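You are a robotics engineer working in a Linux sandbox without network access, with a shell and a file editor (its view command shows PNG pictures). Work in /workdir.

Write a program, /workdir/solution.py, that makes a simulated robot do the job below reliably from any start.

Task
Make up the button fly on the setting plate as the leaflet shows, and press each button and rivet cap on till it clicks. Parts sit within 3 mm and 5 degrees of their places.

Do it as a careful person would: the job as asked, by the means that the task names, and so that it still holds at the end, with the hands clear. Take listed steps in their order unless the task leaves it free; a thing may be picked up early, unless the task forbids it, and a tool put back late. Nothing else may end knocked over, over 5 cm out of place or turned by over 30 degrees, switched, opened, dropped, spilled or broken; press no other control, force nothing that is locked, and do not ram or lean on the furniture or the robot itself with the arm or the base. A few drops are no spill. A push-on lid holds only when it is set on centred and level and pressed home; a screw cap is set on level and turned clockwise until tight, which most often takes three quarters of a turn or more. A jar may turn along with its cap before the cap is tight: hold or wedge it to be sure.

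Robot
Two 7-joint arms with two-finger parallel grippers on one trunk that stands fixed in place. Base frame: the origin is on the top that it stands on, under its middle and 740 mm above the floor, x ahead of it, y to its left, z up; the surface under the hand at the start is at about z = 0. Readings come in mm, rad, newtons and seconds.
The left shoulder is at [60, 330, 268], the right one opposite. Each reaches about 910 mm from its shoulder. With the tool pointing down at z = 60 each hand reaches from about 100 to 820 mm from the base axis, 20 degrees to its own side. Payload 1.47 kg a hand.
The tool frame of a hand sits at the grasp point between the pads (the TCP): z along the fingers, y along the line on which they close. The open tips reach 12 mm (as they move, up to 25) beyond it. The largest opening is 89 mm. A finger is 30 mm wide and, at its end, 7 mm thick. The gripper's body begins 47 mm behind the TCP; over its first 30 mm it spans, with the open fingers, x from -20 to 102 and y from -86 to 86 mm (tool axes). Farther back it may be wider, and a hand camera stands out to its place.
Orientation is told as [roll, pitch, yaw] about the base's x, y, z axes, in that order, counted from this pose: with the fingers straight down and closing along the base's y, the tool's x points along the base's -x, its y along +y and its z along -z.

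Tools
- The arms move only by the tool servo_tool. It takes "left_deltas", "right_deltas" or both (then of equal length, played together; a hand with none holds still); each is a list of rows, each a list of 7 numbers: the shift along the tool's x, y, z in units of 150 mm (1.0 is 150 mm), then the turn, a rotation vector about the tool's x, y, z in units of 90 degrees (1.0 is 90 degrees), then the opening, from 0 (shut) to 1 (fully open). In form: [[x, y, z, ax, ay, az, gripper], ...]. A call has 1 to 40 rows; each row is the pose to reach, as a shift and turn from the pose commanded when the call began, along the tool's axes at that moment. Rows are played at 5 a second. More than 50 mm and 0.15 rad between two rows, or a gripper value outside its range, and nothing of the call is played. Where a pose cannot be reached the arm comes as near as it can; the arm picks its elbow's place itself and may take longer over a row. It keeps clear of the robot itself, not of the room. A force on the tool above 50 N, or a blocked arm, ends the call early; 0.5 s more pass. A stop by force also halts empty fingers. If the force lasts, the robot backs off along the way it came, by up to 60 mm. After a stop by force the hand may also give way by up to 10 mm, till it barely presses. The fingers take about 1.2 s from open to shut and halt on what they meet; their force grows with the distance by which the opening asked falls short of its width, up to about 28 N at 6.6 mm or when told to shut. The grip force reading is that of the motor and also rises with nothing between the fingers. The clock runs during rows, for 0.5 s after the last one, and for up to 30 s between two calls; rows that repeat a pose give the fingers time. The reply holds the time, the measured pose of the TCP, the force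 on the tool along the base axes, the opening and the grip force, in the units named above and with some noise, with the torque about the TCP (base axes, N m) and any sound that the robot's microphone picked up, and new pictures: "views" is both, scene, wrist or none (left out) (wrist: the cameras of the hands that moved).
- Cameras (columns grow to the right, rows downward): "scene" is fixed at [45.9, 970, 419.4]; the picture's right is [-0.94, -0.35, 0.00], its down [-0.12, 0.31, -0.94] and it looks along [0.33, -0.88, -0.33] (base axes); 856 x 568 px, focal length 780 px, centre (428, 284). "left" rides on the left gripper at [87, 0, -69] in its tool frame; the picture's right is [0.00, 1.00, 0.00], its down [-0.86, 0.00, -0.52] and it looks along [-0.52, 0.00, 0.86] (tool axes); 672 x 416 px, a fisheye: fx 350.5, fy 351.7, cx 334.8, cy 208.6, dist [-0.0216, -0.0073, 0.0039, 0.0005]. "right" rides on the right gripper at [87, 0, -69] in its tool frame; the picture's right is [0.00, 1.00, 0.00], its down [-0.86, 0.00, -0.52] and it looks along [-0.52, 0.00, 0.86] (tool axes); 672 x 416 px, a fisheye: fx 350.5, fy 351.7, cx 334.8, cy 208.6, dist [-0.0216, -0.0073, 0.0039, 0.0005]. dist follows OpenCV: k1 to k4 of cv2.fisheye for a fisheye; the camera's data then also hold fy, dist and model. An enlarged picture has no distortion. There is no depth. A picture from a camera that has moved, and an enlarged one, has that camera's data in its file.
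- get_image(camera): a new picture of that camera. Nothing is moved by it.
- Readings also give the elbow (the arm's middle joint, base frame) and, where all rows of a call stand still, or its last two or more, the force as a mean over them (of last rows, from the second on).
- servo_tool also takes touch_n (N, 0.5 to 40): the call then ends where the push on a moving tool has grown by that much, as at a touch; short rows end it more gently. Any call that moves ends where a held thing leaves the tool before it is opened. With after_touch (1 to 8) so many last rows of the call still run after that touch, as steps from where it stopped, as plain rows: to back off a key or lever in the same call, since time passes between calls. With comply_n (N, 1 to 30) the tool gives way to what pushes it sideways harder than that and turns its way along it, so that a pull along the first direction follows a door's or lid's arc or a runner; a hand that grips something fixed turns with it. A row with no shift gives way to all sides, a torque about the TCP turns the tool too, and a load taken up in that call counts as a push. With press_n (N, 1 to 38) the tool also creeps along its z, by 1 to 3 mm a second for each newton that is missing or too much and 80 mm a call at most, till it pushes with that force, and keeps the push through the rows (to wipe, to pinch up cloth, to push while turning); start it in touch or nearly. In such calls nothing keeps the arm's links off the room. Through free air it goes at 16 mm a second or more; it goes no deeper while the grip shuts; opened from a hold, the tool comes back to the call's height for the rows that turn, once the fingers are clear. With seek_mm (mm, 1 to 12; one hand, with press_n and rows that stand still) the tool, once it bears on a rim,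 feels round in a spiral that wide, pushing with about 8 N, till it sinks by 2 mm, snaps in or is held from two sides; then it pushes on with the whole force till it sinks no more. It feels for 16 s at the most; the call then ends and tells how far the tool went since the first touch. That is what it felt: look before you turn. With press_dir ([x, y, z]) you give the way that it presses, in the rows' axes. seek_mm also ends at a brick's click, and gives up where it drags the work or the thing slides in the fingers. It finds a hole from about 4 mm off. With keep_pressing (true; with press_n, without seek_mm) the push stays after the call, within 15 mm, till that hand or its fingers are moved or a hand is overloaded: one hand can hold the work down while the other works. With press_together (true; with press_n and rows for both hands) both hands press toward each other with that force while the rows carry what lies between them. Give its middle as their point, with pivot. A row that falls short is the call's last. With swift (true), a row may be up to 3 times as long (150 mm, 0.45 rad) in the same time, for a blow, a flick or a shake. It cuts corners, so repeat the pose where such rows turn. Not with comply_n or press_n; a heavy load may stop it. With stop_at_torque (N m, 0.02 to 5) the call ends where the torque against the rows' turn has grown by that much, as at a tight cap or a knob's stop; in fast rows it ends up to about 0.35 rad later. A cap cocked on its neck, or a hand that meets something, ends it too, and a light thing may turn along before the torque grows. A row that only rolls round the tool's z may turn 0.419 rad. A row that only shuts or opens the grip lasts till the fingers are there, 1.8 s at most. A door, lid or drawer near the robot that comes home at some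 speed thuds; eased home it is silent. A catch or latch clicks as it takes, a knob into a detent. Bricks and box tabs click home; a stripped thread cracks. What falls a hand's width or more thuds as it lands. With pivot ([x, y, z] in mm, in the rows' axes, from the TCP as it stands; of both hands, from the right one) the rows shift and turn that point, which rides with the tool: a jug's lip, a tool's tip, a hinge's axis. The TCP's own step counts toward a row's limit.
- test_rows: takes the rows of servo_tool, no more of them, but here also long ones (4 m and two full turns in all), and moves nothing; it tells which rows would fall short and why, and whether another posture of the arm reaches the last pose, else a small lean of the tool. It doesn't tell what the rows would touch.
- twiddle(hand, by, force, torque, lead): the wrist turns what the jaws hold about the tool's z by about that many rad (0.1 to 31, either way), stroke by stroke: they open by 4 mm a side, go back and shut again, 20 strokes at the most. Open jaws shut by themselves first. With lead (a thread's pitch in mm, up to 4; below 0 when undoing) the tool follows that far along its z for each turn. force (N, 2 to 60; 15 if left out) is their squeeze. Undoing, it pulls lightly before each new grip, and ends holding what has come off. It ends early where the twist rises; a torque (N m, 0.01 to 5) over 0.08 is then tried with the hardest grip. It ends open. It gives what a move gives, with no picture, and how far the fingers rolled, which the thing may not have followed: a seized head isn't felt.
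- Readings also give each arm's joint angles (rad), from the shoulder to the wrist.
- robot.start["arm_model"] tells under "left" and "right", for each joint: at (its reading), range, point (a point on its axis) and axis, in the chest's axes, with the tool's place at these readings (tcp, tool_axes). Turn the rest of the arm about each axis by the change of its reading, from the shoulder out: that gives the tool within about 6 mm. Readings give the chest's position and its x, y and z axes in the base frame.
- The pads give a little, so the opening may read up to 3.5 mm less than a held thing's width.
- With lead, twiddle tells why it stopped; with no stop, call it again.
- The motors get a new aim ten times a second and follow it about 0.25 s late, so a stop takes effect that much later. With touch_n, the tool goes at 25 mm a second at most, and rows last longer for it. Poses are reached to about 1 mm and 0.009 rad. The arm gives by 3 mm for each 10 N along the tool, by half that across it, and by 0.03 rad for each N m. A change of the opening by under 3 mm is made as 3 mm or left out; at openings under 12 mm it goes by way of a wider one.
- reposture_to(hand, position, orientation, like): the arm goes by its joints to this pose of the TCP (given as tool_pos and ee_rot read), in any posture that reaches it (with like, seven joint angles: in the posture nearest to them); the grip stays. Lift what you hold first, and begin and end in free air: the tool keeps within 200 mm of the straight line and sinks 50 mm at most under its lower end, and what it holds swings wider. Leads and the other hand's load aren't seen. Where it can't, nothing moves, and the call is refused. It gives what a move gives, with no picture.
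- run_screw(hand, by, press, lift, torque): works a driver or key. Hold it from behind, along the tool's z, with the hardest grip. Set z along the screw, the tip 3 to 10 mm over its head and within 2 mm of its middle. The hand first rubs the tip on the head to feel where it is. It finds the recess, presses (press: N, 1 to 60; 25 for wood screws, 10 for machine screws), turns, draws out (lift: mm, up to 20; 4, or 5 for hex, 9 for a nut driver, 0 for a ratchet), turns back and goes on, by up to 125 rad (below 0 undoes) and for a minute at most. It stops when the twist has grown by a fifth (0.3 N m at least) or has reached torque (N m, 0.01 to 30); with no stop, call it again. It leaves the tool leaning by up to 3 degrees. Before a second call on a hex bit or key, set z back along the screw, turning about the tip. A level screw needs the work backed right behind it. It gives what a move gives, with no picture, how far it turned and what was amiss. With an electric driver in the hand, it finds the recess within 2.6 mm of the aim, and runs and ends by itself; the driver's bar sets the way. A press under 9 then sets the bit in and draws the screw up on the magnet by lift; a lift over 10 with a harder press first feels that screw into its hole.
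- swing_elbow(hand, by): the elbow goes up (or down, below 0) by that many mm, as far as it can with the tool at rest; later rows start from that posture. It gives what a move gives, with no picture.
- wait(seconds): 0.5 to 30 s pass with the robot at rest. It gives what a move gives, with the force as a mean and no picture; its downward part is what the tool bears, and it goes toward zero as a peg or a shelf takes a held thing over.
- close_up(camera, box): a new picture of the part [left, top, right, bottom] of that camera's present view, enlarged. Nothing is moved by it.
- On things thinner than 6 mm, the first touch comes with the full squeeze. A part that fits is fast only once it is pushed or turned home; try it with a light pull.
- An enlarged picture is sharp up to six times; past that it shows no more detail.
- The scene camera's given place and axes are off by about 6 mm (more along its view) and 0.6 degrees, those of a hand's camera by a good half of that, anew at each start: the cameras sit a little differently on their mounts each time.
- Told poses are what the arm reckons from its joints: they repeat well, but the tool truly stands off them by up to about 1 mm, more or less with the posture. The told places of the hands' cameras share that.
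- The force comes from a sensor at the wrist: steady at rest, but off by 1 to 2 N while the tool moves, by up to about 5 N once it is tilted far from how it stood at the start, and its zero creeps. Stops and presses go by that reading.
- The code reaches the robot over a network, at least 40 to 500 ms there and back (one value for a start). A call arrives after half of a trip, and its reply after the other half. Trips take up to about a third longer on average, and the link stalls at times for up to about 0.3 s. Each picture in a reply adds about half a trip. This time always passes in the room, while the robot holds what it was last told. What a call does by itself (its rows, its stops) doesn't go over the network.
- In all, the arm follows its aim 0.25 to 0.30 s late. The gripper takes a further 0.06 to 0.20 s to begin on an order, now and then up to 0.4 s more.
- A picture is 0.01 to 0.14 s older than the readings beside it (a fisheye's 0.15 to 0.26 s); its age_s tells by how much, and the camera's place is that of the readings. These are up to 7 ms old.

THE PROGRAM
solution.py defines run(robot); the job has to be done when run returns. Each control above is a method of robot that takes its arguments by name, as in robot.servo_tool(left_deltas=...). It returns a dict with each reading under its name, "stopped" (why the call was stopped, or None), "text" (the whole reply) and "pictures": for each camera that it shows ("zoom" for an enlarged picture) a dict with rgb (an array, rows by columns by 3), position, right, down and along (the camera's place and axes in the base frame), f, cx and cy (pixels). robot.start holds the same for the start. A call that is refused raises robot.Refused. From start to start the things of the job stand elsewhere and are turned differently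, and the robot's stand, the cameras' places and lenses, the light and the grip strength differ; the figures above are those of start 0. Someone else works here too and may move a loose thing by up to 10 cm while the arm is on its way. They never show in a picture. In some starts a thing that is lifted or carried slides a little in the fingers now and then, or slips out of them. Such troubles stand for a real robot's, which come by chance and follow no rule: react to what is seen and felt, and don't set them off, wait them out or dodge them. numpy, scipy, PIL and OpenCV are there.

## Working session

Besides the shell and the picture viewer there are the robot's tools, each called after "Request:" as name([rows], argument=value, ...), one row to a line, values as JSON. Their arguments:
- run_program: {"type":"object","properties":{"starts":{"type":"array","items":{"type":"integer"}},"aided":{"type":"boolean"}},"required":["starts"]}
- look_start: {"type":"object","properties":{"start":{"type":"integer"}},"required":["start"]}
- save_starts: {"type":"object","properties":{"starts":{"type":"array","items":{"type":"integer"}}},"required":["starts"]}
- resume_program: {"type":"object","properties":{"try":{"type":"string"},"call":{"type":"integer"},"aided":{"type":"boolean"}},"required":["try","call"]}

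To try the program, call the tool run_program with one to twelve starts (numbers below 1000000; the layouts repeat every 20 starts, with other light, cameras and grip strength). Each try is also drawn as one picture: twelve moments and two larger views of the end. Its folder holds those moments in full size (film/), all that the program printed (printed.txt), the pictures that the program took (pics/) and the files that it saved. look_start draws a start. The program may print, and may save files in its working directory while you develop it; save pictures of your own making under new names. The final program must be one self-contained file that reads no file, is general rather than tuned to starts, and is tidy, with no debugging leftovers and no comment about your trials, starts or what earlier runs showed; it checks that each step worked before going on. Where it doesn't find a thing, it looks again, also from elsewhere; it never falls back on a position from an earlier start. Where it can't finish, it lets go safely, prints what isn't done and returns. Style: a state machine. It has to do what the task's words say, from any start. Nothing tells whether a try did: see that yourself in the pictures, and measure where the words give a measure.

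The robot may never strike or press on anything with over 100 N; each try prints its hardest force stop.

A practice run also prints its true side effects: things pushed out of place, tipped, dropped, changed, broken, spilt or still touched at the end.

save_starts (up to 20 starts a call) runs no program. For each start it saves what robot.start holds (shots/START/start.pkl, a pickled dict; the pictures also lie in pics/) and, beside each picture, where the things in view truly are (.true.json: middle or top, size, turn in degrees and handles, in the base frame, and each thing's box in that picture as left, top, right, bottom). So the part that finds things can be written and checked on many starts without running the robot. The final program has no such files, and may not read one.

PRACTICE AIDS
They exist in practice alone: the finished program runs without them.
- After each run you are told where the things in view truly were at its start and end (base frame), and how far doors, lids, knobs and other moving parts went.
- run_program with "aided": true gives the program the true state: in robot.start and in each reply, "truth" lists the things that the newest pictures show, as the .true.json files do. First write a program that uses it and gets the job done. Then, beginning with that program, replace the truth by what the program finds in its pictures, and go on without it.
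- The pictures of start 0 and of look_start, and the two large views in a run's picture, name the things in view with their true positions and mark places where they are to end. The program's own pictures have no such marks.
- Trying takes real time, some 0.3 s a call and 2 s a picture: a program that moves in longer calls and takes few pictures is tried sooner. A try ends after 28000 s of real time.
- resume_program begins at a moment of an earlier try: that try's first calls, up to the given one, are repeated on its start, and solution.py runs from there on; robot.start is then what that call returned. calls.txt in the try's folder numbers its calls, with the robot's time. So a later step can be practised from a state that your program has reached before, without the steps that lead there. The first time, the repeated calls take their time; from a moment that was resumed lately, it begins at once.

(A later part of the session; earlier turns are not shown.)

```bash
cd /workdir/dev; cat src/30_bench.py src/40_arm.py
```

```text
# --------------------------------------------------------------------------------------------
# What stands where
# --------------------------------------------------------------------------------------------

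class Block:
    """A box between two corners of a frame, with its upright edges rounded."""

    def __init__(self, frame, low, high, rounding=0.0):
        low, high = np.array(low, float), np.array(high, float)
        self.to_own = inverse(frame @ shift((low + high) / 2))
        self.half, self.rounding = (high - low) / 2, rounding

    def distance(self, points):
        beyond = abs(apply(self.to_own, points)) - self.half
        x, y, z = beyond[..., 0] + self.rounding, beyond[..., 1] + self.rounding, beyond[..., 2]
        return self._joined(self._joined(x, y) - self.rounding, z)

    @staticmethod
    def _joined(a, b):
        return np.where((a > 0) & (b > 0), np.sqrt(a * a + b * b), np.maximum(a, b))

    def hides(self, eye, points):
        start = apply(self.to_own, points)
        way = apply(self.to_own, eye) - start + 1e-9
        first, second = (-self.half - start) / way, (self.half - start) / way
        enter, leave = np.minimum(first, second).max(axis=-1), np.maximum(first, second).min(axis=-1)
        crossed = (enter < leave) & (leave > 0) & (enter < 1)
        if not self.rounding or not crossed.any():
            return crossed
        nearest = -(start * way)[..., :2].sum(axis=-1) / (way ** 2)[..., :2].sum(axis=-1)
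        nearest = np.clip(nearest, np.maximum(enter, 0), np.minimum(leave, 1))
        return crossed & (self.distance(points + nearest[..., None] * (eye - points)) < 0.01)


def pillar(frame, radius, bottom, top):
    return Block(frame, (-radius, -radius, bottom), (radius, radius, top), radius)


class Solids:
    def __init__(self, blocks):
        self.blocks = list(blocks)

    def distance(self, points):
        return functools.reduce(np.minimum, (block.distance(points) for block in self.blocks))

    def hide(self, eye, points):
        points = points + 1.5 * unit(eye - points)
        return np.any([block.hides(eye, points) for block in self.blocks], axis=0)

    def near(self, point, reach):
        return Solids(block for block in self.blocks if block.distance(point) < reach)


class Part:
    """A thing of the job: its pose, and the views that this rests on."""

    def __init__(self, shape, pose, views=()):
        self.shape, self.pose, self.views = shape, pose, list(views)

    @property
    def middle(self):
        return apply(self.pose, self.shape.middle)

    def blocks(self):
        if self.shape is DENIM:
            return [Block(self.pose, (-21, -175, -4), (21, 21, 0)),
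                    Block(self.pose, (-112, -21, -4), (21, 21, 0))]
        if self.shape in SMALL:
            return [pillar(self.pose, piece[:, 1].max(), piece[0, 0], piece[-1, 0])
                    for piece in self.shape.pieces]
        return [Block(self.pose, self.shape.low, self.shape.high)]


# The wooden rests on which the denim and the patch are laid out, as x and y spans under them.
RESTS = {DENIM: [(-25, 25, -92, -84), (-25, 25, -3, 5), (-109, -59, -8, 0)],
         PATCH: [(-18, -11, -24, 24), (11, 18, -24, 24)]}
REST_TOPS = {DENIM: MAT.thickness + 14, PATCH: MAT.thickness + 12}
FAR = 2000.0


class Bench:
    """The table, the robot's stand, and everything that has been found on the table."""

    def __init__(self, shoulders):
        base = np.eye(4)
        self.fixed = [Block(base, (-FAR, -FAR, -FAR), (FAR, FAR, 0)),
                      pillar(base, 20, 0, FAR), pillar(base, 48, 0, 60),
                      Block(base, (-110, -32, 45), (88, 32, 105))]
        for x, y, z in shoulders:
            self.fixed += [pillar(shift((x, y, 0)), 66, 0, 14), pillar(shift((x, y, 0)), 48, 0, z)]
        # The arms keep within these bounds, where the room's walls may stand.
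        self.bounds = [Block(base, (-FAR, -FAR, 0), (FAR, shoulders[:, 1].min() - 160, FAR)),
                       Block(base, (700, -FAR, 0), (FAR, FAR, FAR))]
        self.plate = self.mat = self.leaflet = None
        self.rests, self.loose, self.fitted = [], [], []
        self.homes = {}  # where the denim and the patch were first found

    def furniture(self):
        found = [thing for thing in (self.plate, self.mat, self.leaflet) if thing]
        return self.fixed + self.rests + [block for thing in found for block in thing.blocks()]

    def blocks(self, without=None):
        parts = [part for part in self.loose + self.fitted if part is not without]
        return self.furniture() + self.bounds + [b for part in parts for b in part.blocks()]

    def supports(self, without=None):
        """All that a small part can lie on or be hidden by."""
        flat = [part for part in self.loose + self.fitted
                if part.shape not in SMALL and part is not without]
        return Solids(self.furniture() + [block for part in flat for block in part.blocks()])

    def level_at(self, points):
        """The height of the surface at these points."""
        heights = np.arange(0, 30.5, 0.5)
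        column = np.asarray(points)[..., None, :] * (1, 1, 0) + (heights[:, None] - 0.25) * UP
        return ((self.supports().distance(column) < 0) * heights).max(axis=-1)

    def hit(self, eye, point):
        """Where a small part would be that shows at this point."""
        sight = (eye - point) / (eye - point)[2]
        line = point + np.outer(np.arange(36, 4, -1) - point[2], sight)
        return line[(self.supports().distance(line - 5.5 * UP) < 0).argmax()]

    def add(self, part):
        self.loose.append(part)
        shape = part.shape
        if shape in RESTS and shape not in self.homes:
            self.homes[shape] = part.pose
            if abs(part.middle[2] - shape.thickness - REST_TOPS[shape]) < 1:
                self.rests += [Block(part.pose, (x0, y0, -20), (x1, y1, -shape.thickness))
                               for x0, x1, y0, y1 in RESTS[shape]]


# --------------------------------------------------------------------------------------------
# The arms
# --------------------------------------------------------------------------------------------

FULL_OPENING = 89.0
FINGER_HALF = 15.0
FINGER_THICKNESS = 7.0


def finger_reach(opening):
    """How far the fingertips stand out beyond the TCP; they swing on 55 mm links."""
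    return np.sqrt(55.0 ** 2 - (opening / 2 - 8.5) ** 2) - 29.6


def finger_points(shut, opening):
    """Points, in the tool frame, on the space that the fingertips sweep between two openings."""
    outline = ([(x, 0) for x in np.linspace(-FINGER_HALF, FINGER_HALF, 11)]
               + [(x, back) for x in (-FINGER_HALF, 0, FINGER_HALF) for back in (2, 4.5, 7, 10, 15)])
    faces = [(shut / 2, shut), ((shut + opening) / 4 + FINGER_THICKNESS / 2, shut),
             (opening / 2 + FINGER_THICKNESS, opening)]
    return np.array([(x, side * y, finger_reach(width) - back)
                     for x, back in outline for y, width in faces for side in (-1, 1)])


def hand_balls(opening):
    """Centres and radii, in the tool frame, of balls that cover the hand above its fingertips."""
    tip, gap = finger_reach(opening), opening / 2
    half = [(8, gap + 7, tip - 25, 8), (-8, gap + 7, tip - 25, 8), (8, gap + 9, tip - 41, 9),
            (-8, gap + 9, tip - 41, 9), (0, gap + 22, tip - 62, 19), (0, 30, -75, 26),
            (0, 16, -108, 39), (-47, 9, -95, 10), (-47, 9, -108, 10), (-47, 9, -121, 10),
            (0, 42, -170, 14)]
    balls = np.array([(x, side * y, z, r) for x, y, z, r in half for side in (-1, 1)]
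                     + [(93, 0, -87, 23), (65, 0, -110, 16)])
    return balls[:, :3], balls[:, 3]


def hand_screens(pose, opening):
    """The blocks with which the hand hides things from its own camera."""
    tip, gap = finger_reach(opening), opening / 2 - 0.25
    sizes = [(FINGER_HALF + 0.4, 8, 0.4), (FINGER_HALF + 1, 15, -16), (22, 50, -46)]
    return [Block(pose @ turn("z", side), (-x, gap, -200), (x, gap + thickness, tip + end))
            for x, thickness, end in sizes for side in (0, np.pi)]


class Chain:
    """An arm's joints and links. It solves for postures with the elbow upright."""

    RADII = np.array([54, 52, 50, 52, 54, 54, 48, 50, 46, 38, 44, 44, 46, 42, 41])
    UPPER_ARM, WRIST = slice(0, 4), slice(12, None)

    def __init__(self, model, chest):
        self.at, self.limits = np.array(model["at"]), np.array(model["range"])
        self.points = apply(chest, model["point"])
        self.axes = unit(np.array(model["axis"]) @ chest[:3, :3].T)
        self.tool = shift(model["tcp"])
        self.tool[:3, :3] = np.array(model["tool_axes"]).T
        self.tool = chest @ self.tool
        self.shoulder = self.points[1]

    def forward(self, joints):
        """For rows of joint angles: the tool's poses, and a point and the axis of each joint."""
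        carried = np.tile(np.eye(4), (len(joints), 1, 1))
        points, axes = [], []
        for angles, point, axis in zip((joints - self.at).T, self.points, self.axes):
            points.append(carried[:, :3, :3] @ point + carried[:, :3, 3])
            axes.append(carried[:, :3, :3] @ axis)
            frame = shift(point) @ along(axis)
            carried = carried @ frame @ turn("z", angles) @ inverse(frame)
        return carried @ self.tool, np.stack(points, axis=1), np.stack(axes, axis=1)

    def solve(self, goals):
        """Joint angles for these tool poses, and whether each is within the arm's range."""
        way = goals[:, :3, 3] - 150 * goals[:, :3, 2] - self.shoulder
        joints = np.tile([0, 0.2, 0, 2.1, 0, 0.85, 0], (len(goals), 1))
        joints[:, 0] = np.arctan2(way[:, 1], way[:, 0]) * np.sign(self.axes[0, 2])
        used = [0, 1, 3, 4, 5]
        for _ in range(16):
            tools, points, axes = self.forward(joints)
            tcp, pointing = tools[:, None, :3, 3], tools[:, None, :3, 2]
            rates = np.concatenate([np.cross(axes, tcp - points) / 300, np.cross(axes, pointing)],
                                   axis=2)[:, used]
            error = np.hstack([(goals - tools)[:, :3, 3] / 300, (goals - tools)[:, :3, 2]])
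            change = np.linalg.solve(rates @ rates.transpose(0, 2, 1) + 1e-3 * np.eye(5),
                                     rates @ error[..., None])[..., 0]
            joints[:, used] += change / np.maximum(1, 2.5 * abs(change).max(axis=1))[:, None]
        wanted = (tools[:, :3, :2] * goals[:, :3, :1]).sum(axis=1)
        roll_sense = np.sign(self.axes[6] @ self.tool[:3, 2])
        joints[:, 6] = np.arctan2(wanted[:, 1], wanted[:, 0]) * roll_sense
        within = (joints > self.limits[:, 0] + 0.14) & (joints < self.limits[:, 1] - 0.14)
        return joints, within.all(axis=1) & (length(error) < 0.004) & (joints[:, 3] > 0.7)

    def balls(self, joints):
        """The tool's poses, and the centres of balls (RADII) that cover the links."""
        tools, points, axes = self.forward(joints)
        shoulder, top, elbow, wrist, flange = (points[:, k] for k in (1, 2, 3, 4, 6))
        out = axes * np.sign(self.shoulder[1])  # the housings bulge to the side
        upper, tool = unit(top - shoulder), tools[:, :3, 2]
        fore = axes[:, 4] * np.sign((axes[:, 4] * (wrist - elbow)).sum(axis=1))[:, None]
        return tools, np.stack([
            shoulder, shoulder - 75 * out[:, 1], shoulder + 90 * upper - 65 * out[:, 1],
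            shoulder + 180 * upper, elbow, elbow + 80 * out[:, 3],
            wrist - 250 * fore + 65 * out[:, 3], wrist - 180 * fore,
            wrist - 120 * fore + 20 * out[:, 5], wrist - 60 * fore + 65 * out[:, 5],
            wrist + 60 * out[:, 5], wrist, flange - 105 * tool, flange - 50 * tool, flange], axis=1)

    def blocks(self, joints):
        return [pillar(shift(centre), radius, -radius, radius)
                for centre, radius in zip(self.balls(joints[None])[1][0], self.RADII)]


def told_camera(picture):
    pose = shift(picture["position"])
    axes = np.array([picture["right"], picture["down"], picture["along"]]).T
    pose[:3, :3] = Rotation.from_matrix(axes).as_matrix()
    return pose


class Arm:
    """One arm: its readings, its moves and its camera.

    `aim` is the best guess of the pose last commanded, from which rows are counted.
    `bias` carries the arm's own readings into the frame that both arms share.
    """

    def __init__(self, robot, side):
        self.robot, self.side = robot, side
        chest = shift(robot.start["chest position"])
        chest[:3, :3] = np.array(robot.start["chest axes"]).T
        self.chain = Chain(robot.start["arm_model"][side], chest)
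        self.bias, self.load = np.zeros(3), np.zeros((0, 3))
        self.clicked = self.parked = False
        self._read(robot.start)
        self.aim, self.opening = self.pose, min(self.width, FULL_OPENING)
        self.lens = robot.start["pictures"][side]
        self.mount = self.told_mount = inverse(self.pose) @ told_camera(self.lens)

    def _read(self, reply):
        def reading(name):
            return np.array(reply[f"{self.side}_{name}"], float)

        self.pose = shift(reading("tool_pos") + self.bias)
        self.pose[:3, :3] = Rotation.from_euler("xyz", reading("ee_rot")).as_matrix() @ DOWN[:3, :3]
        self.joints, self.force = reading("joint angles"), reading("contact_force")
        self.width = float(reading("width"))
        sounds = " ".join(line for line in reply["text"].splitlines() if "heard" in line)
        self.clicked = self.clicked or "snap" in sounds or "click" in sounds

    def correct(self, offset):
        """Shift the frame in which this arm's readings are taken."""
        self.bias = self.bias + offset
        self.pose, self.aim = shift(offset) @ self.pose, shift(offset) @ self.aim

    def _call(self, control, **arguments):
        try:
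            return getattr(self.robot, control)(**arguments)
        except self.robot.Refused as refusal:
            raise Setback(f"{control} was refused: {refusal}") from refusal

    def move(self, *legs, opening=None, hold=0, touch=None, loaded=False):
        """Go straight through the legs, each (pose, mm a row). Tells whether a touch ended it."""
        self.opening = self.opening if opening is None else opening
        poses, start = [], self.aim
        for goal, step in legs:
            way, rotation = (goal - start)[:3, 3], rotation_between(start, goal)
            count = int(np.ceil(max(length(way) / step, length(rotation) / 0.1, 1)))
            poses += [nudged(start, way * k / count, rotation * k / count, start[:3, 3])
                      for k in range(1, count + 1)]
            start = goal
        rows = [np.r_[relative[:3, 3] / 150, rotation_between(np.eye(4), relative) / (np.pi / 2),
                      self.opening / FULL_OPENING].tolist()
                for relative in inverse(self.aim) @ np.array(poses + [start] * hold or [start])]
        reply = self._call("servo_tool", **{f"{self.side}_deltas": rows},
                           **({"touch_n": touch} if touch else {}))
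        self._read(reply)
        stopped = reply["stopped"] or ""
        miss = (self.pose - start)[:3, 3]
        if stopped or (length(miss) > 4 and not loaded):
            self.aim = self.pose
            if touch and "as much as was asked" in stopped:
                return True
            raise Setback(stopped or f"the {self.side} hand fell short")
        trust = 0.0 if loaded else 0.3
        self.aim = nudged(start, trust * miss, trust * rotation_between(start, self.pose), start[:3, 3])
        return False

    def swing(self, goal, joints):
        """Go by the joints to this pose, in the posture given."""
        angles = Rotation.from_matrix((goal @ DOWN)[:3, :3]).as_euler("xyz")
        self.parked = False
        reply = self._call("reposture_to", hand=self.side, like=joints.tolist(),
                           position=(goal[:3, 3] - self.bias).tolist(), orientation=angles.tolist())
        self._read(reply)
        self.aim = goal
        if reply["stopped"] or length((self.pose - goal)[:3, 3]) > 5:
            self.aim = self.pose
            raise Setback(reply["stopped"] or f"the {self.side} arm fell short")

    def rest(self):
        """Let the arm come to rest, and read it again."""
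        self._read(self._call("wait", seconds=0.5))

    def shot(self, points=None, margin=0.0):
        """A picture, whole or enlarged round the points, with the tool's pose as it was read."""
        if points is None:
            picture = self._call("get_image", camera=self.side)["pictures"][self.side]
        else:
            rays = apply(inverse(self.pose @ self.mount), np.reshape(points, (-1, 3)))
            pixels = pixels_of(self.lens, rays)
            pad = 1.1 * margin * self.lens["f"] / length(rays).min()
            size = np.array(self.lens["rgb"].shape[1::-1])
            span = np.clip(np.ptp(pixels, axis=0) + 2 * pad, 112, size)
            corner = np.clip((pixels.min(axis=0) + pixels.max(axis=0) - span) / 2, 0, size - span)
            box = np.r_[corner, corner + span].astype(int).tolist()
            picture = self._call("close_up", camera=self.side, box=box)["pictures"]["zoom"]
        tool = told_camera(picture) @ inverse(self.told_mount)  # finer than the angles read
        tool[:3, 3] = self.pose[:3, 3] - self.bias
        self.pose = shift(self.bias) @ tool
        return picture, tool, self.joints, self.width

    def view(self, shot, screens):
        picture, tool, joints, width = shot
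        tool = shift(self.bias) @ tool
        return View(picture, tool @ self.mount,
                    Solids(screens + hand_screens(tool, width) + self.chain.blocks(joints)))
```

```bash
cd /workdir/dev; cat src/50_plan.py
```

```text
# --------------------------------------------------------------------------------------------
# Planning moves and grips
# --------------------------------------------------------------------------------------------

CLUTTER_TOP = 38.0  # nothing that lies on the table is higher
HOVER = 50.0  # the height of the fingertips, or of what they hold, between jobs
PARKED = {"left": (0.85, 0.1, -1.22, 1.5, 0.0, 1.65), "right": (1.25, 0.1, -1.22, 1.5, 0.0, 1.65)}
SET_DOWNS = DOWN @ turn("y", np.radians(np.arange(-25, 76, 5)))  # above 0 the camera is on top


def opening_for(width):
    return max(width + 8, 14) if width < 25 else width + 13


def release_costs(shape, in_hand, width):
    """For each of the SET_DOWNS: how far a small part held like this is from standing."""
    tips = [(side * FINGER_HALF, 0, finger_reach(width)) for side in (-1, 1)]
    tilts = tilt_of(SET_DOWNS @ in_hand)
    falls = np.maximum(0, lowest(SET_DOWNS @ in_hand, shape.cloud) - lowest(SET_DOWNS, tips))
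    return 12 * (tilts > shape.steady) + 12 * tilts + 0.6 * falls + 4 * np.maximum(0, falls - 5)


def holds_of_turned(shape, direct):
    """Ways to hold a small part: square on to fit it, or else to stand it up somewhere."""
    if direct:
        asides = (9, 10.5) if shape in PINS else (0, 3, -3, 6, -6, 9, -9, 11, -11)
        choices = itertools.product(shape.bands[:1], [0.0], asides, [shape.bite, shape.bite - 1])
    else:
        asides = (0, 4, -4, 7, -7, 9, -9, 10.5, -10.5, 11.5, -11.5, 12.5, -12.5)
        choices = itertools.product(shape.bands, spread(np.pi, 5 * DEGREE), asides, (2.3, 3, 4, 5.5))
    for (height, width), pitch, aside, bite in choices:
        tool = (shift(height * UP) @ DOWN @ turn("y", pitch)
                @ shift((-aside, 0, bite - finger_reach(width))))
        cloud = apply(inverse(tool), shape.cloud)
        x, y, z = cloud.T
        if ((abs(x) < FINGER_HALF + 0.7) & (abs(y) > width / 2 + 0.2) & (z < 26)).any():
            continue  # a wider part of it would come between the pads
        if direct:
            cost = 0.15 * abs(aside - asides[0]) + 3 * (shape.bite - bite)
        else:
            cost = (15 + release_costs(shape, inverse(tool), width).min() + abs(pitch)
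                    + 0.5 * max(0, abs(aside) - 9) + 2 * max(0, 3 - bite))
        yield tool, width, cost


def holds_of_flat(shape):
    """Ways to hold the denim or the patch by two opposite edges."""
    if shape is DENIM:
        spans = [(0, 42, y, abs(y + 57) / 20) for y in (-57, -45, -76, -120)]
    else:
        spans = [(0, 68, y, abs(y) / 4) for y in (0, 7, -7, 14, -14, 20, -20)]
        spans += [(np.pi / 2, 34, y, 3 + abs(y) / 4) for y in (0, 12, -12)]
    for (yaw, width, along_it, cost), way, past in itertools.product(spans, (-1, 1), (1.2, 0.2, -0.6)):
        tool = (turn("z", yaw) @ shift((0, along_it, finger_reach(width) - shape.thickness - past))
                @ turn("z", way * np.pi / 2) @ DOWN)
        yield tool, width, cost + 3 * (1.2 - past)


@functools.lru_cache(maxsize=None)
def holds_of(shape, direct):
    """Tool poses in the part's frame, with their widths and costs."""
    holds = holds_of_turned(shape, direct) if shape in SMALL else holds_of_flat(shape)
    return [np.array(column) for column in zip(*holds)]


class Grip:
    """A way to take a part; it is direct if the part can be fitted without setting it down."""

    def __init__(self, arm, part, pose, hover, width, cost):
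        self.arm, self.part, self.pose, self.hover = arm, part, pose, hover
        self.width, self.cost, self.direct = width, cost, False


class Planner:
    """Chooses poses that an arm reaches with room to spare, and takes it there.

    One arm works at a time; the other waits in its parked posture.
    """

    def __init__(self, bench, arms):
        self.bench, self.arms = bench, arms
        self.tried = []  # grips made so far; one that failed is not chosen again at once

    def other(self, arm):
        return next(other for other in self.arms if other is not arm)

    @staticmethod
    def parking(arm):
        return np.append(PARKED[arm.side], np.clip(arm.joints[6], -2.6, 2.6))

    def obstacles(self, arm, without=None, as_it_stands=False):
        """What this arm must keep clear of, with the other arm parked or as it stands."""
        other = self.other(arm)
        joints = other.joints if as_it_stands or other.parked else self.parking(other)
        hand = Block(other.chain.forward(joints[None])[0][0], (-40, -86, -150), (105, 86, 25), 30)
        return Solids(self.bench.blocks(without) + other.chain.blocks(joints) + [hand])

    @staticmethod
    def room(arm, joints, solids, opening):
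        """The tool's poses in these postures, and the room to spare round the hand and links."""
        tools, links = arm.chain.balls(joints)
        centres, radii = hand_balls(opening)
        hand = apply(tools, centres)
        moving = np.hstack([links[:, Chain.UPPER_ARM.stop:], hand])
        sizes = np.append(Chain.RADII[Chain.UPPER_ARM.stop:] + 10, radii + 2)
        tail = Chain.WRIST.start - Chain.UPPER_ARM.stop
        own = (length(moving[:, tail:, None] - links[:, None, Chain.UPPER_ARM])
               - sizes[tail:, None] - Chain.RADII[Chain.UPPER_ARM])
        return tools, np.minimum((solids.distance(moving) - sizes).min(axis=1), own.min(axis=(1, 2)))

    def reach(self, arm, poses, solids, opening):
        """Postures for these poses, and the effort of each: infinite where there is none."""
        joints, solved = arm.chain.solve(poses)
        swing, elbow, wrist = joints[:, 0], joints[:, 3], abs(joints[:, 5])
        strain = 8 * np.maximum(0, [swing - 1.6, elbow - 2.8, 1.1 - elbow, 0.2 - wrist]).sum(axis=0)
        effort = 0.5 * abs(joints - arm.joints).max(axis=1) + strain
        free = solved & (self.room(arm, joints, solids, opening)[1] > 0)
        return joints, np.where(free, effort, np.inf)

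    def route(self, arm, end):
        """Postures to pass through on the way to this one."""
        solids = self.obstacles(arm, as_it_stands=True)
        tips = np.vstack([finger_points(arm.width, arm.width)[::6], arm.load])

        def spare(joints):
            tools, room = self.room(arm, joints, solids, arm.width)
            points = apply(tools, tips)
            gaps = np.minimum(solids.distance(points) - 6, points[..., 2] - CLUTTER_TOP - 4)
            return tools, np.minimum(room, gaps.min(axis=1))

        ends = np.array([arm.joints, end, (arm.joints + end) / 2])
        tools, room = spare(ends)
        allowed = min(0, room[0] - 1, room[1] - 1)
        tools[2, 2, 3] = tools[:2, 2, 3].mean()
        raised, solved = arm.chain.solve(
            (shift(np.outer((12, 50, 120, 220), UP))[:, None] @ tools).reshape(-1, 4, 4))
        neutral = [(swing, 0, 0, 2.0, 0, 1.14, roll) for swing in (0.3, 0.9) for roll in ends[:, 6]]
        stops = np.vstack([raised[solved], neutral])
        stops = np.vstack([ends[:2], stops[spare(stops)[1] > 0]])
        heights = arm.chain.forward(stops)[0][:, 2, 3]
        costs = abs(stops[:, None] - stops).max(axis=2) + 0.5 + heights / 200

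        @functools.lru_cache(maxsize=None)
        def is_clear(first, second):
            count = 3 + int(abs(stops[first] - stops[second]).max() / 0.05)
            passed, gaps = spare(np.linspace(stops[first], stops[second], count))
            places = passed[:, :3, 3]
            stray = length(places - np.linspace(places[0], places[-1], count)).max()
            sink = min(heights[first], heights[second]) - places[:, 2].min()
            return gaps.min() >= allowed and stray < 160 and sink < 35

        paths = [list(zip((0, *vias), (*vias, 1))) for count in range(4)
                 for vias in itertools.permutations(range(2, len(stops)), count)]
        for legs in sorted(paths, key=lambda legs: sum(costs[leg] for leg in legs)):
            if all(is_clear(*leg) for leg in legs):
                return [stops[second] for _, second in legs[:-1]]
        raise Setback(f"no free way for the {arm.side} arm")

    def _go(self, arm, goal, joints):
        for via in self.route(arm, joints):
            arm.swing(arm.chain.forward(via[None])[0][0], via)
        arm.swing(goal, joints)

    def park(self, arm):
        if not arm.parked:
            joints = self.parking(arm)
            self._go(arm, arm.chain.forward(joints[None])[0][0], joints)
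            arm.parked = True

    def travel(self, arm, goal):
        self.park(self.other(arm))
        self._go(arm, goal, arm.chain.solve(goal[None])[0][0])

    def look_at(self, point, distance, slant, penalty=None, arms=None):
        """Bring a camera to see a point from this far and this slant; gives the arm that does.

        penalty(eyes, joints) adds a cost to each viewpoint.
        """
        yaws, sights = (a.ravel() for a in np.meshgrid(full_turn(24), np.radians((7, 15, 24))))
        rays = distance * np.stack([-np.sin(sights), 0 * sights, np.cos(sights)], axis=1)
        choices = []
        for arm in arms or self.arms:
            poses = (shift(point) @ turn("z", yaws) @ DOWN @ turn("y", sights - slant)
                     @ shift(-arm.mount[:3, 3] - rays))
            solids = self.obstacles(arm)
            joints, costs = self.reach(arm, poses, solids, arm.width)
            eyes, tips = (poses @ arm.mount)[:, :3, 3], apply(poses, finger_points(0, arm.width))
            costs += abs(sights - slant) + 3 * (sights.max() - sights) + 5 * arm.parked
            costs += 3 * self.bench.supports().hide(eyes, point)
            costs += penalty(eyes, joints) if penalty else 0
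            costs[np.minimum(solids.distance(tips) - 12, tips[..., 2] - HOVER).min(axis=1) < 0] = np.inf
            choices.append((costs.min(), arm, poses[costs.argmin()]))
        cost, arm, pose = min(choices, key=lambda choice: choice[0])
        if not np.isfinite(cost):
            raise NoViewpoint("no camera can be brought to see that place")
        self.travel(arm, pose)
        arm.rest()
        return arm

    def grip(self, arm, part, direct):
        """The best way for this arm to take the part, or None."""
        holds, widths, costs = holds_of(part.shape, direct)
        frames = part.pose[None]
        if part.shape in SMALL:
            upright = tilt_of(part.pose) < 0.01
            frame = turn("z", yaw_of(self.bench.mat.pose)) if upright else along(part.pose[:3, 2])
            spins = full_turn(24 if upright and not direct else 72)
            frames = shift(part.pose[:3, 3]) @ frame @ turn("z", spins)
        poses = (frames[:, None] @ holds).reshape(-1, 4, 4)
        lean, roll = tilt_of(poses @ DOWN), abs(poses[:, 2, 1])
        costs = np.tile(costs, len(frames)) + 2 * lean + 8 * roll
        keep = (lean < (25 if direct else 50) * DEGREE) & (roll < 0.35)
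        if not keep.any():
            return None
        poses, widths, costs = poses[keep], np.tile(widths, len(frames))[keep], costs[keep]
        for old in self.tried:
            costs += 5 * (length((poses - old)[:, :3, 3]) < 5) * (poses[:, :3, 0] @ old[:3, 0] > 0.9)
        backs = np.maximum(25, (HOVER - lowest(poses, finger_points(17, 17)[::6])) / -poses[:, 2, 2])
        if part.shape not in SMALL:
            backs += 45
        hovers = poses @ shift(np.outer(-backs, UP))

        solids = self.obstacles(arm, part)
        _, samples, like = np.unique(np.rint(100 * poses[:, :3, :3].reshape(-1, 9)).astype(int),
                                     axis=0, return_index=True, return_inverse=True)
        efforts = sum(self.reach(arm, stops[samples], solids, opening_for(widths.max()))[1]
                      for stops in (poses, hovers)) / 2
        eyes = (hovers[samples] @ arm.mount)[:, :3, 3]
        efforts += 1.5 * self.bench.supports(part).hide(
            eyes[:, None], apply(part.pose, part.shape.cloud)).mean(axis=1) ** 0.5
        costs += efforts[like.ravel()]

        nearby, best = solids.near(part.middle, part.shape.radius + 45), None
        for width in np.unique(widths):
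            fingers = finger_points(width, opening_for(width))
            fingers = np.vstack([fingers, fingers[::3] - 14 * UP])
            order = np.flatnonzero((widths == width) & np.isfinite(costs))
            order = order[np.argsort(costs[order])]
            for chunk in np.split(order, np.arange(200, len(order), 200)):
                if not len(chunk) or (best and best.cost < costs[chunk[0]]):
                    break
                gaps = nearby.distance(apply(poses[chunk], fingers)).min(axis=1)
                totals = np.where(gaps > 0.4, costs[chunk] + np.maximum(0, 2.2 - gaps) ** 2, np.inf)
                if totals.min() < (best.cost if best else np.inf):
                    k = chunk[totals.argmin()]
                    best = Grip(arm, part, poses[k], hovers[k], width, totals.min())
        return best

    def lowering(self, arm, poses, cloud, opening, costs=0.0):
        """Of these poses, the best to come straight down to, as (cost, pose, pose above it)."""
        low = lowest(poses, np.vstack([cloud, finger_points(opening, opening)]))
        hovers = shift(np.outer(np.maximum(HOVER - low, 20), UP)) @ poses
        solids = self.obstacles(arm)
        costs = costs + sum(self.reach(arm, stops, solids, opening)[1] for stops in (poses, hovers)) / 2
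        return costs.min(), poses[costs.argmin()], hovers[costs.argmin()]

    def fitting(self, arm, shape, seat, in_hand, width):
        """How this arm can put the part that it holds like this in its seat."""
        spins = full_turn(36 if shape in SMALL else 2 if shape is PATCH else 1)
        poses = seat @ turn("z", spins) @ inverse(in_hand)
        beside = [block for part in self.bench.loose + self.bench.fitted for block in part.blocks()
                  if part.shape in SMALL and length((part.pose - seat)[:2, 3]) > 8]
        fingers = apply(poses, finger_points(width, opening_for(width)))
        costs = 4 * np.maximum(0, 3 - Solids(self.bench.fixed + beside).distance(fingers).min(axis=1))
        if shape in (BUTTON, CAP):  # the arm gives way outward under load: let a pad take that
            costs += 2 * abs(poses[:, :3, 0] @ unit((seat[:3, 3] - arm.chain.shoulder) * (1, 1, 0)))
        return self.lowering(arm, poses, apply(in_hand, shape.cloud), width, costs)

    def setting_down(self, arm, shape, in_hand):
        """How this arm can put down what it holds: a small part as upright as can be."""
        if shape not in SMALL:
            return self.fitting(arm, shape, self.bench.homes[shape], in_hand, arm.width)
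        spots = apply(self.bench.mat.pose, grid(spread(120, 20), spread(300, 20)).reshape(-1, 3))
        spots[:, 2] = self.bench.level_at(spots)
        even = (self.bench.level_at(spots[:, None] + 28 * circle(8)) == spots[:, 2:]).all(axis=1)
        things = [block for part in self.bench.loose + self.bench.fitted for block in part.blocks()]
        things += Part(DENIM, self.bench.plate.pose).blocks() + self.bench.rests
        space = Solids(things).distance(spots)
        ranges = np.array([length((spots - other.chain.shoulder)[:, :2]) for other in self.arms])
        costs = (np.maximum(0, abs(ranges - 480) - 130).sum(axis=0) / 20
                 + np.maximum(0, 55 - space) / 6 + 99 * (~even | (space < 22)))
        chosen = []
        for k in np.argsort(costs):
            if costs[k] < 99 and all(length(spots[k] - spots[other]) > 50 for other in chosen):
                chosen.append(k)
        releases = release_costs(shape, in_hand, arm.width)
        spot, yaw, lean = (a.ravel() for a in
                           np.meshgrid(chosen[:8], full_turn(24), np.argsort(releases)[:5]))
        poses = turn("z", yaw) @ SET_DOWNS[lean] @ shift(-apply(in_hand, shape.middle))
        cloud = apply(in_hand, shape.cloud)
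        low = lowest(poses, np.vstack([cloud, finger_points(arm.width, arm.width)]))
        poses = shift(spots[spot] - np.outer(low, UP)) @ poses
        return self.lowering(arm, poses, cloud, arm.width + 12, costs[spot] + releases[lean])
```

```bash
cd /workdir/dev; cat src/60_find.py
```

```text
# --------------------------------------------------------------------------------------------
# Finding things
# --------------------------------------------------------------------------------------------

LEVEL = (30, 30, 0.02, 1e-4, 1e-4, 0.2)  # slack of a thing known to lie level at its height
SLIDING = (3, 3, 0.02, 1e-4, 1e-4, 1e-4)
FREE = (5, 5, 5, 0.3, 0.3, 0.3)
FAINT, PLAIN = 0.42, 0.68  # how clearly a part must show where it is expected, and where it is not


class Finder:
    """Looks for the things on the table and keeps the bench up to date."""

    def __init__(self, bench, planner):
        self.bench, self.planner = bench, planner
        self.searches = 0

    def look(self, arm, points=None, margin=0.0, without=None):
        return arm.view(arm.shot(points, margin), self.bench.supports(without).blocks)

    def find_furniture(self, arm, shot):
        """Find the plate, the mat under it and the leaflet behind it in a picture from high up."""
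        view = arm.view(shot, self.bench.fixed)
        below = view.eye + view.camera[:3, 2] * (PLATE_TOP - view.eye[2]) / view.camera[2, 2] / 2
        below[2] = PLATE_TOP
        plate = fit(PLATE, guess_holed(PLATE, below, 300, view), [view], LEVEL, 2)
        pose = plate.pose @ shift(PLATE.middle - PLATE.thickness * UP)
        for axis in np.eye(3)[[0, 1, 0]]:
            pose = clearest(MAT, pose @ shift(np.outer(spread(90, 1), axis)), view)
        mat = fit(MAT, pose, [view], LEVEL, 1.5)
        pose = mat.pose @ shift((MAT.high[0] + 70, 0, 2 - MAT.thickness))
        slope = turn("y", -LEAFLET_SLOPE)
        for moves in (shift(grid(spread(60, 1), 0)) @ turn("z", spread(6, 0.5) * DEGREE),
                      shift(grid([0], spread(120, 1))),
                      shift(grid(spread(6, 1), 0)) @ turn("z", spread(2, 0.25) * DEGREE)):
            pose = clearest(LEAFLET, pose @ moves.reshape(-1, 4, 4) @ slope, view) @ inverse(slope)
        leaflet = fit(LEAFLET, pose @ slope, [view], LEVEL, 1.5)
        if min(plate.share, mat.share, leaflet.share) < 0.35:
            return False
        self.bench.plate = self.bench.plate or Part(PLATE, plate.pose)
        self.bench.mat, self.bench.leaflet = Part(MAT, mat.pose), Part(LEAFLET, leaflet.pose)
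        return True

    def calibrate(self, arm, sets_frame):
        """Find how the camera sits on the hand, from views of the plate's rings all round."""
        plate, sightings = self.bench.plate, []
        rings = apply(plate.pose, PLATE.holes)
        middle = (rings.min(axis=0) + rings.max(axis=0)) / 2
        rolls = np.linspace(2.3, -2.3, 5) * np.sign(arm.joints[6])
        for roll, distance, aside in zip(rolls, (220, 330, 220, 330, 220), (0, -110, 0, 90, 0)):
            self.planner.look_at(middle + aside * plate.pose[:3, 1], distance, 15 * DEGREE, arms=[arm],
                                 penalty=lambda _, joints: 3 * abs(joints[:, 6] - roll))
            shot = arm.shot(rings, 22)
            view = arm.view(shot, [])
            match = fit(PLATE, guess_holed(PLATE, middle, 120, view), [view], FREE, 1.5)
            if match.share > 0.6:
                seen = view.sees(apply(match.pose, PLATE.holes))
                rays = apply(inverse(view.camera) @ match.pose, PLATE.holes[seen])
                sightings.append((shift(arm.bias) @ shot[1], PLATE.holes[seen], unit(rays)))
        if len(sightings) < 4:
            raise Setback(f"the {arm.side} camera does not make out the plate's rings")

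        def poses(errors):
            return (nudged(arm.told_mount, errors[:3], errors[3:6] / 200, arm.told_mount[:3, 3]),
                    nudged(plate.pose, np.append(errors[6:8], 0), UP * errors[8] / 200, middle))

        def misses(errors):
            mount, pose = poses(errors)
            return np.concatenate([np.cross(apply(inverse(tool @ mount) @ pose, holes), rays).ravel()
                                   for tool, holes, rays in sightings] + [errors[:6] / 30])

        solution = least_squares(misses, np.zeros(9), loss="soft_l1", f_scale=0.3)
        arm.mount, pose = poses(solution.x)
        if sets_frame:
            plate.pose = pose
        else:
            arm.correct(-np.append(solution.x[6:8], 0))

    def _merit(self, match):
        """A small part's evidence, with a premium for standing upright on something."""
        supports = self.bench.supports()
        sunk = max(0, -supports.distance(apply(match.pose, match.shape.cloud)).min() - 1.5)
        level = self.bench.level_at(match.pose[:3, 3] + 1.5 * circle(4))
        standing = tilt_of(match.pose) < 6 * DEGREE and abs(match.pose[2, 3] - level).min() < 2
        return match.evidence + 5 * standing - 3 * sunk

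    def identify(self, point, views, metal, axis=UP):
        """The small part that best explains what shows at this point of the last view, where one
        with this axis is expected. The match's share is how clearly it shows."""
        self._trim_mat(point, views[-1])
        sight = (views[-1].eye - point) / (views[-1].eye - point)[2]
        levels = np.unique(self.bench.level_at(point + grid(spread(24, 8), spread(24, 8))))
        places = [(point + sight * (level + 5 - point[2]), level) for level in levels]
        places = [(place, level) for place, level in places
                  if level in self.bench.level_at(place + 6 * circle(8))] or places
        best = max((fit(shape, pose, views, (3, 3, 0.5, 0.2, 0.2, 0.2), 0.6, slips=slips)
                    for shape in SMALL if shape.metal == metal for place, level in places
                    for axes in ([UP, axis], directions(250))
                    for pose, slips in guess_turned(shape, axes, place, views, level)),
                   key=self._merit)
        best = self._rested(best, views[-1])
        best.share = clarity(best.shape, best.pose, views[-1])
        rings = apply(self.bench.plate.pose, PLATE.holes)
        if best.shape in PINS and length(rings - best.pose[:3, 3]).min() < 10:
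            best.share = clarity(SHAFTS[best.shape], best.pose, views[-1])  # a recess mimics a head
        return best

    def _rested(self, match, view):
        """Slide a part along the line of sight till it rests on the surface under it."""
        shape, pose, tilt = match.shape, match.pose, tilt_of(match.pose)
        cloud, middle = apply(pose, shape.cloud), apply(pose, shape.middle)
        foot = cloud[cloud[:, 2].argmin()]
        if min(tilt, np.pi - tilt) < 5 * DEGREE:
            foot, pose = middle, shift(middle) @ along(UP * np.sign(1 - tilt)) @ shift(-shape.middle)
        rises = self.bench.level_at(foot + 2 * circle(4)) - lowest(pose, shape.cloud)
        rise, sight = rises[abs(rises).argmin()], view.eye - middle
        if abs(rise) > 3:
            return match
        return fit(shape, shift(sight * rise / sight[2]) @ pose, [view], SLIDING, 0.4)

    def identify_flat(self, shape, point, view):
        """The pose of the denim or the patch that best explains what shows round this point."""
        sight = (view.eye - point) / (view.eye - point)[2]
        ticks = spread(shape.radius / 2, 6)
        places = [point + sight * (level + shape.thickness - point[2]) for level in
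                  {REST_TOPS[shape], *self.bench.level_at(point + grid(ticks, ticks)).ravel()}]
        level = stoutest(fit(shape, guess_holed(shape, place, shape.radius + 15, view), [view], LEVEL, 3)
                         for place in places)
        aslant = fit(shape, level.pose, [view], FREE, 3)
        return aslant if aslant.share > level.share + 0.15 else level

    def refit(self, part, view, least=FAINT):
        """Bring the part's pose up to date with a new view. Tells whether it shows there."""
        sights = [unit(old.eye - part.middle) @ unit(view.eye - part.middle) for old in part.views]
        views = [part.views[np.argmin(sights)], view] if part.views else [view]
        if part.shape in SMALL:
            match = self.identify(part.middle, views, part.shape.metal, part.pose[:3, 2])
        else:
            match = self.identify_flat(part.shape, part.middle, view)
        if match.share > least:
            part.shape, part.pose, part.views = match.shape, match.pose, views
        return match.share > least

    def _trim_mat(self, point, view):
        """Where the mat's edge is close by, take its place from the same view as the part's."""
        mat = self.bench.mat
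        beyond = (abs(apply(inverse(mat.pose), point)) - MAT.high)[:2]
        for k in np.flatnonzero((abs(beyond) < 28) & (beyond.max() < 28)):
            poses = mat.pose @ shift(np.outer(spread(6, 1.5), np.eye(3)[k]))
            match = fit_among(MAT, poses, view, 1e-4 + np.eye(6)[k], 0.7, mat.pose[:3, :3])
            mat.pose = match.pose if match.share > 0.65 else mat.pose

    def look_anew(self, part, views):
        """A view of a part from a side other than in these views."""
        point, radius = part.middle, part.shape.radius

        def penalty(eyes, _):
            return sum(12 * np.maximum(0, 0.55 - length(unit(eyes - point) - unit(view.eye - point)))
                       for view in views)

        arm = self.planner.look_at(point, 180 + radius, 27 * DEGREE, penalty)
        return self.look(arm, point, radius + 14, without=part)

    def study(self, part, least=FAINT):
        """Look at a part from another side. Tells whether it shows there."""
        return self.refit(part, self.look_anew(part, part.views[-1:]), least)

    def recess_in(self, view, seat):
        """A pin's seat as this view shows it by the plate's rings, or None if they don't show."""
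        offsets = np.vstack([np.zeros(3), 1.2 * circle(6), 2.3 * circle(12)])
        match = fit_among(PLATE, shift(offsets) @ self.bench.plate.pose, view, SLIDING, 0.5)
        return match.pose @ seat.place if match.share > 0.5 else None

    @staticmethod
    def held_in(view, arm, shape, in_hand):
        """How a part sits between the pads, where it can only have slid or swung."""
        axes = arm.pose[:3, :3]
        return inverse(arm.pose) @ stoutest(
            fit(shape, arm.pose @ in_hand, [view], slack, capture, axes)
            for slack, capture in (((0.6, 0.3, 0.15, 0.01, 0.01, 0.01), 0.5),
                                   ((3, 0.5, 2, 0.02, 0.2, 0.02), 2))).pose

    def is_seated(self, view, seat):
        """Whether a part shows in its seat, or None if the seat is covered up.
        A pin must not stand cocked on the recess's rim."""
        shape = seat.shape
        if shape not in PINS:
            pose = self.bench.plate.pose @ seat.place
            match = fit(shape, pose, [view], (3, 3, 2, 0.03, 0.03, 0.03), 1.5)
            misses = length(apply(match.pose, shape.holes) - apply(pose, shape.holes))
            return bool(match.share > 0.45 and misses.max() < 3)
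        pose, cock = self.recess_in(view, seat), np.arcsin(RECESS / 2 / shape.radius)
        if pose is None:
            return None
        cocked = pose @ turn("z", full_turn(8)) @ shift((1.3, 0, RECESS / 2)) @ turn("y", -cock)
        seated, *rivals = (fit(SHAFTS[shape], guess, [view], (0.2, 0.2, *SLIDING[2:]), 0.4)
                           for guess in (pose, *cocked))
        return bool(seated.share > max(0.4, *(rival.share - 0.03 for rival in rivals))
                    and length((seated.pose - pose)[:3, 3]) < 0.8)

    def inspect(self, arm, seats, part=None):
        """Whether each seat is filled, as this arm sees it or else at a second look."""
        places = [Part(seat.shape, self.bench.plate.pose @ seat.place) for seat in seats]
        views = [self.look(arm, apply(place.pose, place.shape.cloud), 10, part) for place in places]
        return [self.is_seated(view, seat) or self.is_seated(self.look_anew(part or place, [view]), seat)
                for seat, place, view in zip(seats, places, views)]

    def _scan(self, arm, wanted):
        """Add the new parts in a picture to the bench; gives the view and the doubtful parts."""
        bench, wide = self.bench, self.look(arm)
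        ticks = spread(wide.eye[2] + 30, 1)
        points = apply(shift(wide.eye * (1, 1, 0)) @ turn("z", yaw_of(bench.mat.pose)),
                       grid(ticks, ticks, 10))
        for shape in (DENIM, PATCH):
            for point in find_swatches(wide, points, shape):
                if shape in wanted():
                    view = self.look(arm, point, shape.radius + 20)
                    match = self.identify_flat(shape, point, view)
                    if match.share > FAINT and view.sees(apply(match.pose, shape.holes)).mean() > 0.7:
                        bench.add(Part(shape, match.pose, [view]))
        close_ups, doubtful = [], []
        for point in self._new_spots(wide, points):
            if len(doubtful) > 5 or not set(SMALL) & set(wanted()):
                break
            shown = [view for view in close_ups if view.frames(point, 16 / view.grain(point))]
            view = shown[0] if shown else self.look(arm, point, 30)
            close_ups.append(view)
            match = self.identify(point, [view], metal_at(view, point))
            part = Part(match.shape, match.pose, [view])
            if match.share < PLAIN:
                doubtful.append((match.share, part))
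            elif part.shape in wanted() and self._is_new(part):
                bench.add(part)
        return wide, doubtful

    def _new_spots(self, view, points):
        """The spots in a view that no known part explains, likeliest first. Those on patterned
        things come last, and count only once a part can have been dropped there."""
        bench, spots = self.bench, []
        known = [part.middle for part in bench.loose if part.shape in SMALL]
        known += [part.middle for part in bench.fitted if part.shape in (BUTTON, CAP)]
        flats = [part for part in bench.loose + bench.fitted if part.shape not in SMALL]
        patterned = Solids(bench.rests + [block for part in flats + [
            bench.leaflet, Part(DENIM, bench.plate.pose)] for block in part.blocks()])
        for strength, point in find_spots(view, points):
            if not view.frames(point, 12) or length((point - view.eye)[:2]) > view.eye[2]:
                continue
            point = bench.hit(view.eye, point)
            if patterned.distance(point) < 6.5:
                strength *= 0.3 * (self.searches > 1)
            if (strength and view.sees(point) and point[0] > 0
                    and Solids(bench.bounds + bench.fixed[1:]).distance(point) > 6.5
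                    and all(length(np.cross(point - k, unit(view.eye - k))) > 9 for k in known)):
                spots.append((strength, point))
        return [point for _, point in sorted(spots, key=lambda spot: -spot[0])]

    def _is_new(self, part):
        """Whether a small part is none of those that are known."""
        rivals = self.bench.loose + [old for old in self.bench.fitted if old.shape is part.shape]
        return all(length(part.middle - old.middle) > 8 for old in rivals if old.shape in SMALL)

    def search(self, near, wanted):
        """Look over the table, beginning near a point, till no shape is `wanted()` any more."""
        left_end = apply(self.bench.mat.pose, MAT.corners)[:, 1].max()
        cells = grid(np.arange(50, 600, 20), np.arange(-410, left_end, 20), 12).reshape(-1, 3)
        cells = cells[~self.bench.supports().hide(cells + FAR * UP, cells + 20 * UP)]
        cells[:, 2] = self.bench.level_at(cells) + 5
        untried, target, doubtful = np.ones(len(cells), bool), np.append(near[:2], 25), []
        slant = (6, 20, 12)[self.searches % 3] * DEGREE
        self.searches += 1
        for count in range(1, 15):
            if not wanted() or not untried.any():
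                return
            with contextlib.suppress(NoViewpoint):
                wide, more = self._scan(self.planner.look_at(target, 300, slant), wanted)
                unseen = ~wide.sees(cells, 20) | (length((cells - wide.eye)[:, :2]) > 0.8 * wide.eye[2])
                cells, untried, doubtful = cells[unseen], untried[unseen], doubtful + more
            untried &= length(cells - target) > 70
            if count % 4 == 0 or not untried.any():
                self._settle(doubtful, wanted)
            if untried.any():
                gains = (length(cells[:, None] - cells) < 130).sum(axis=1) * untried
                target = cells[(gains / (150 + length(cells - near)) ** 2).argmax()]

    def _settle(self, doubtful, wanted):
        """Take a closer look at the likeliest of the doubtful parts, and drop them all."""
        doubtful.sort(key=lambda doubt: -doubt[0])
        likeliest = (part for share, part in doubtful if share > FAINT and self._is_new(part)
                     and any(shape.metal == part.shape.metal for shape in SMALL if shape in wanted()))
        for part in itertools.islice(likeliest, 4):
            with contextlib.suppress(NoViewpoint):
                if self.study(part, PLAIN - 0.06) and part.shape in wanted() and self._is_new(part):
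                    self.bench.add(part)
        doubtful.clear()
```

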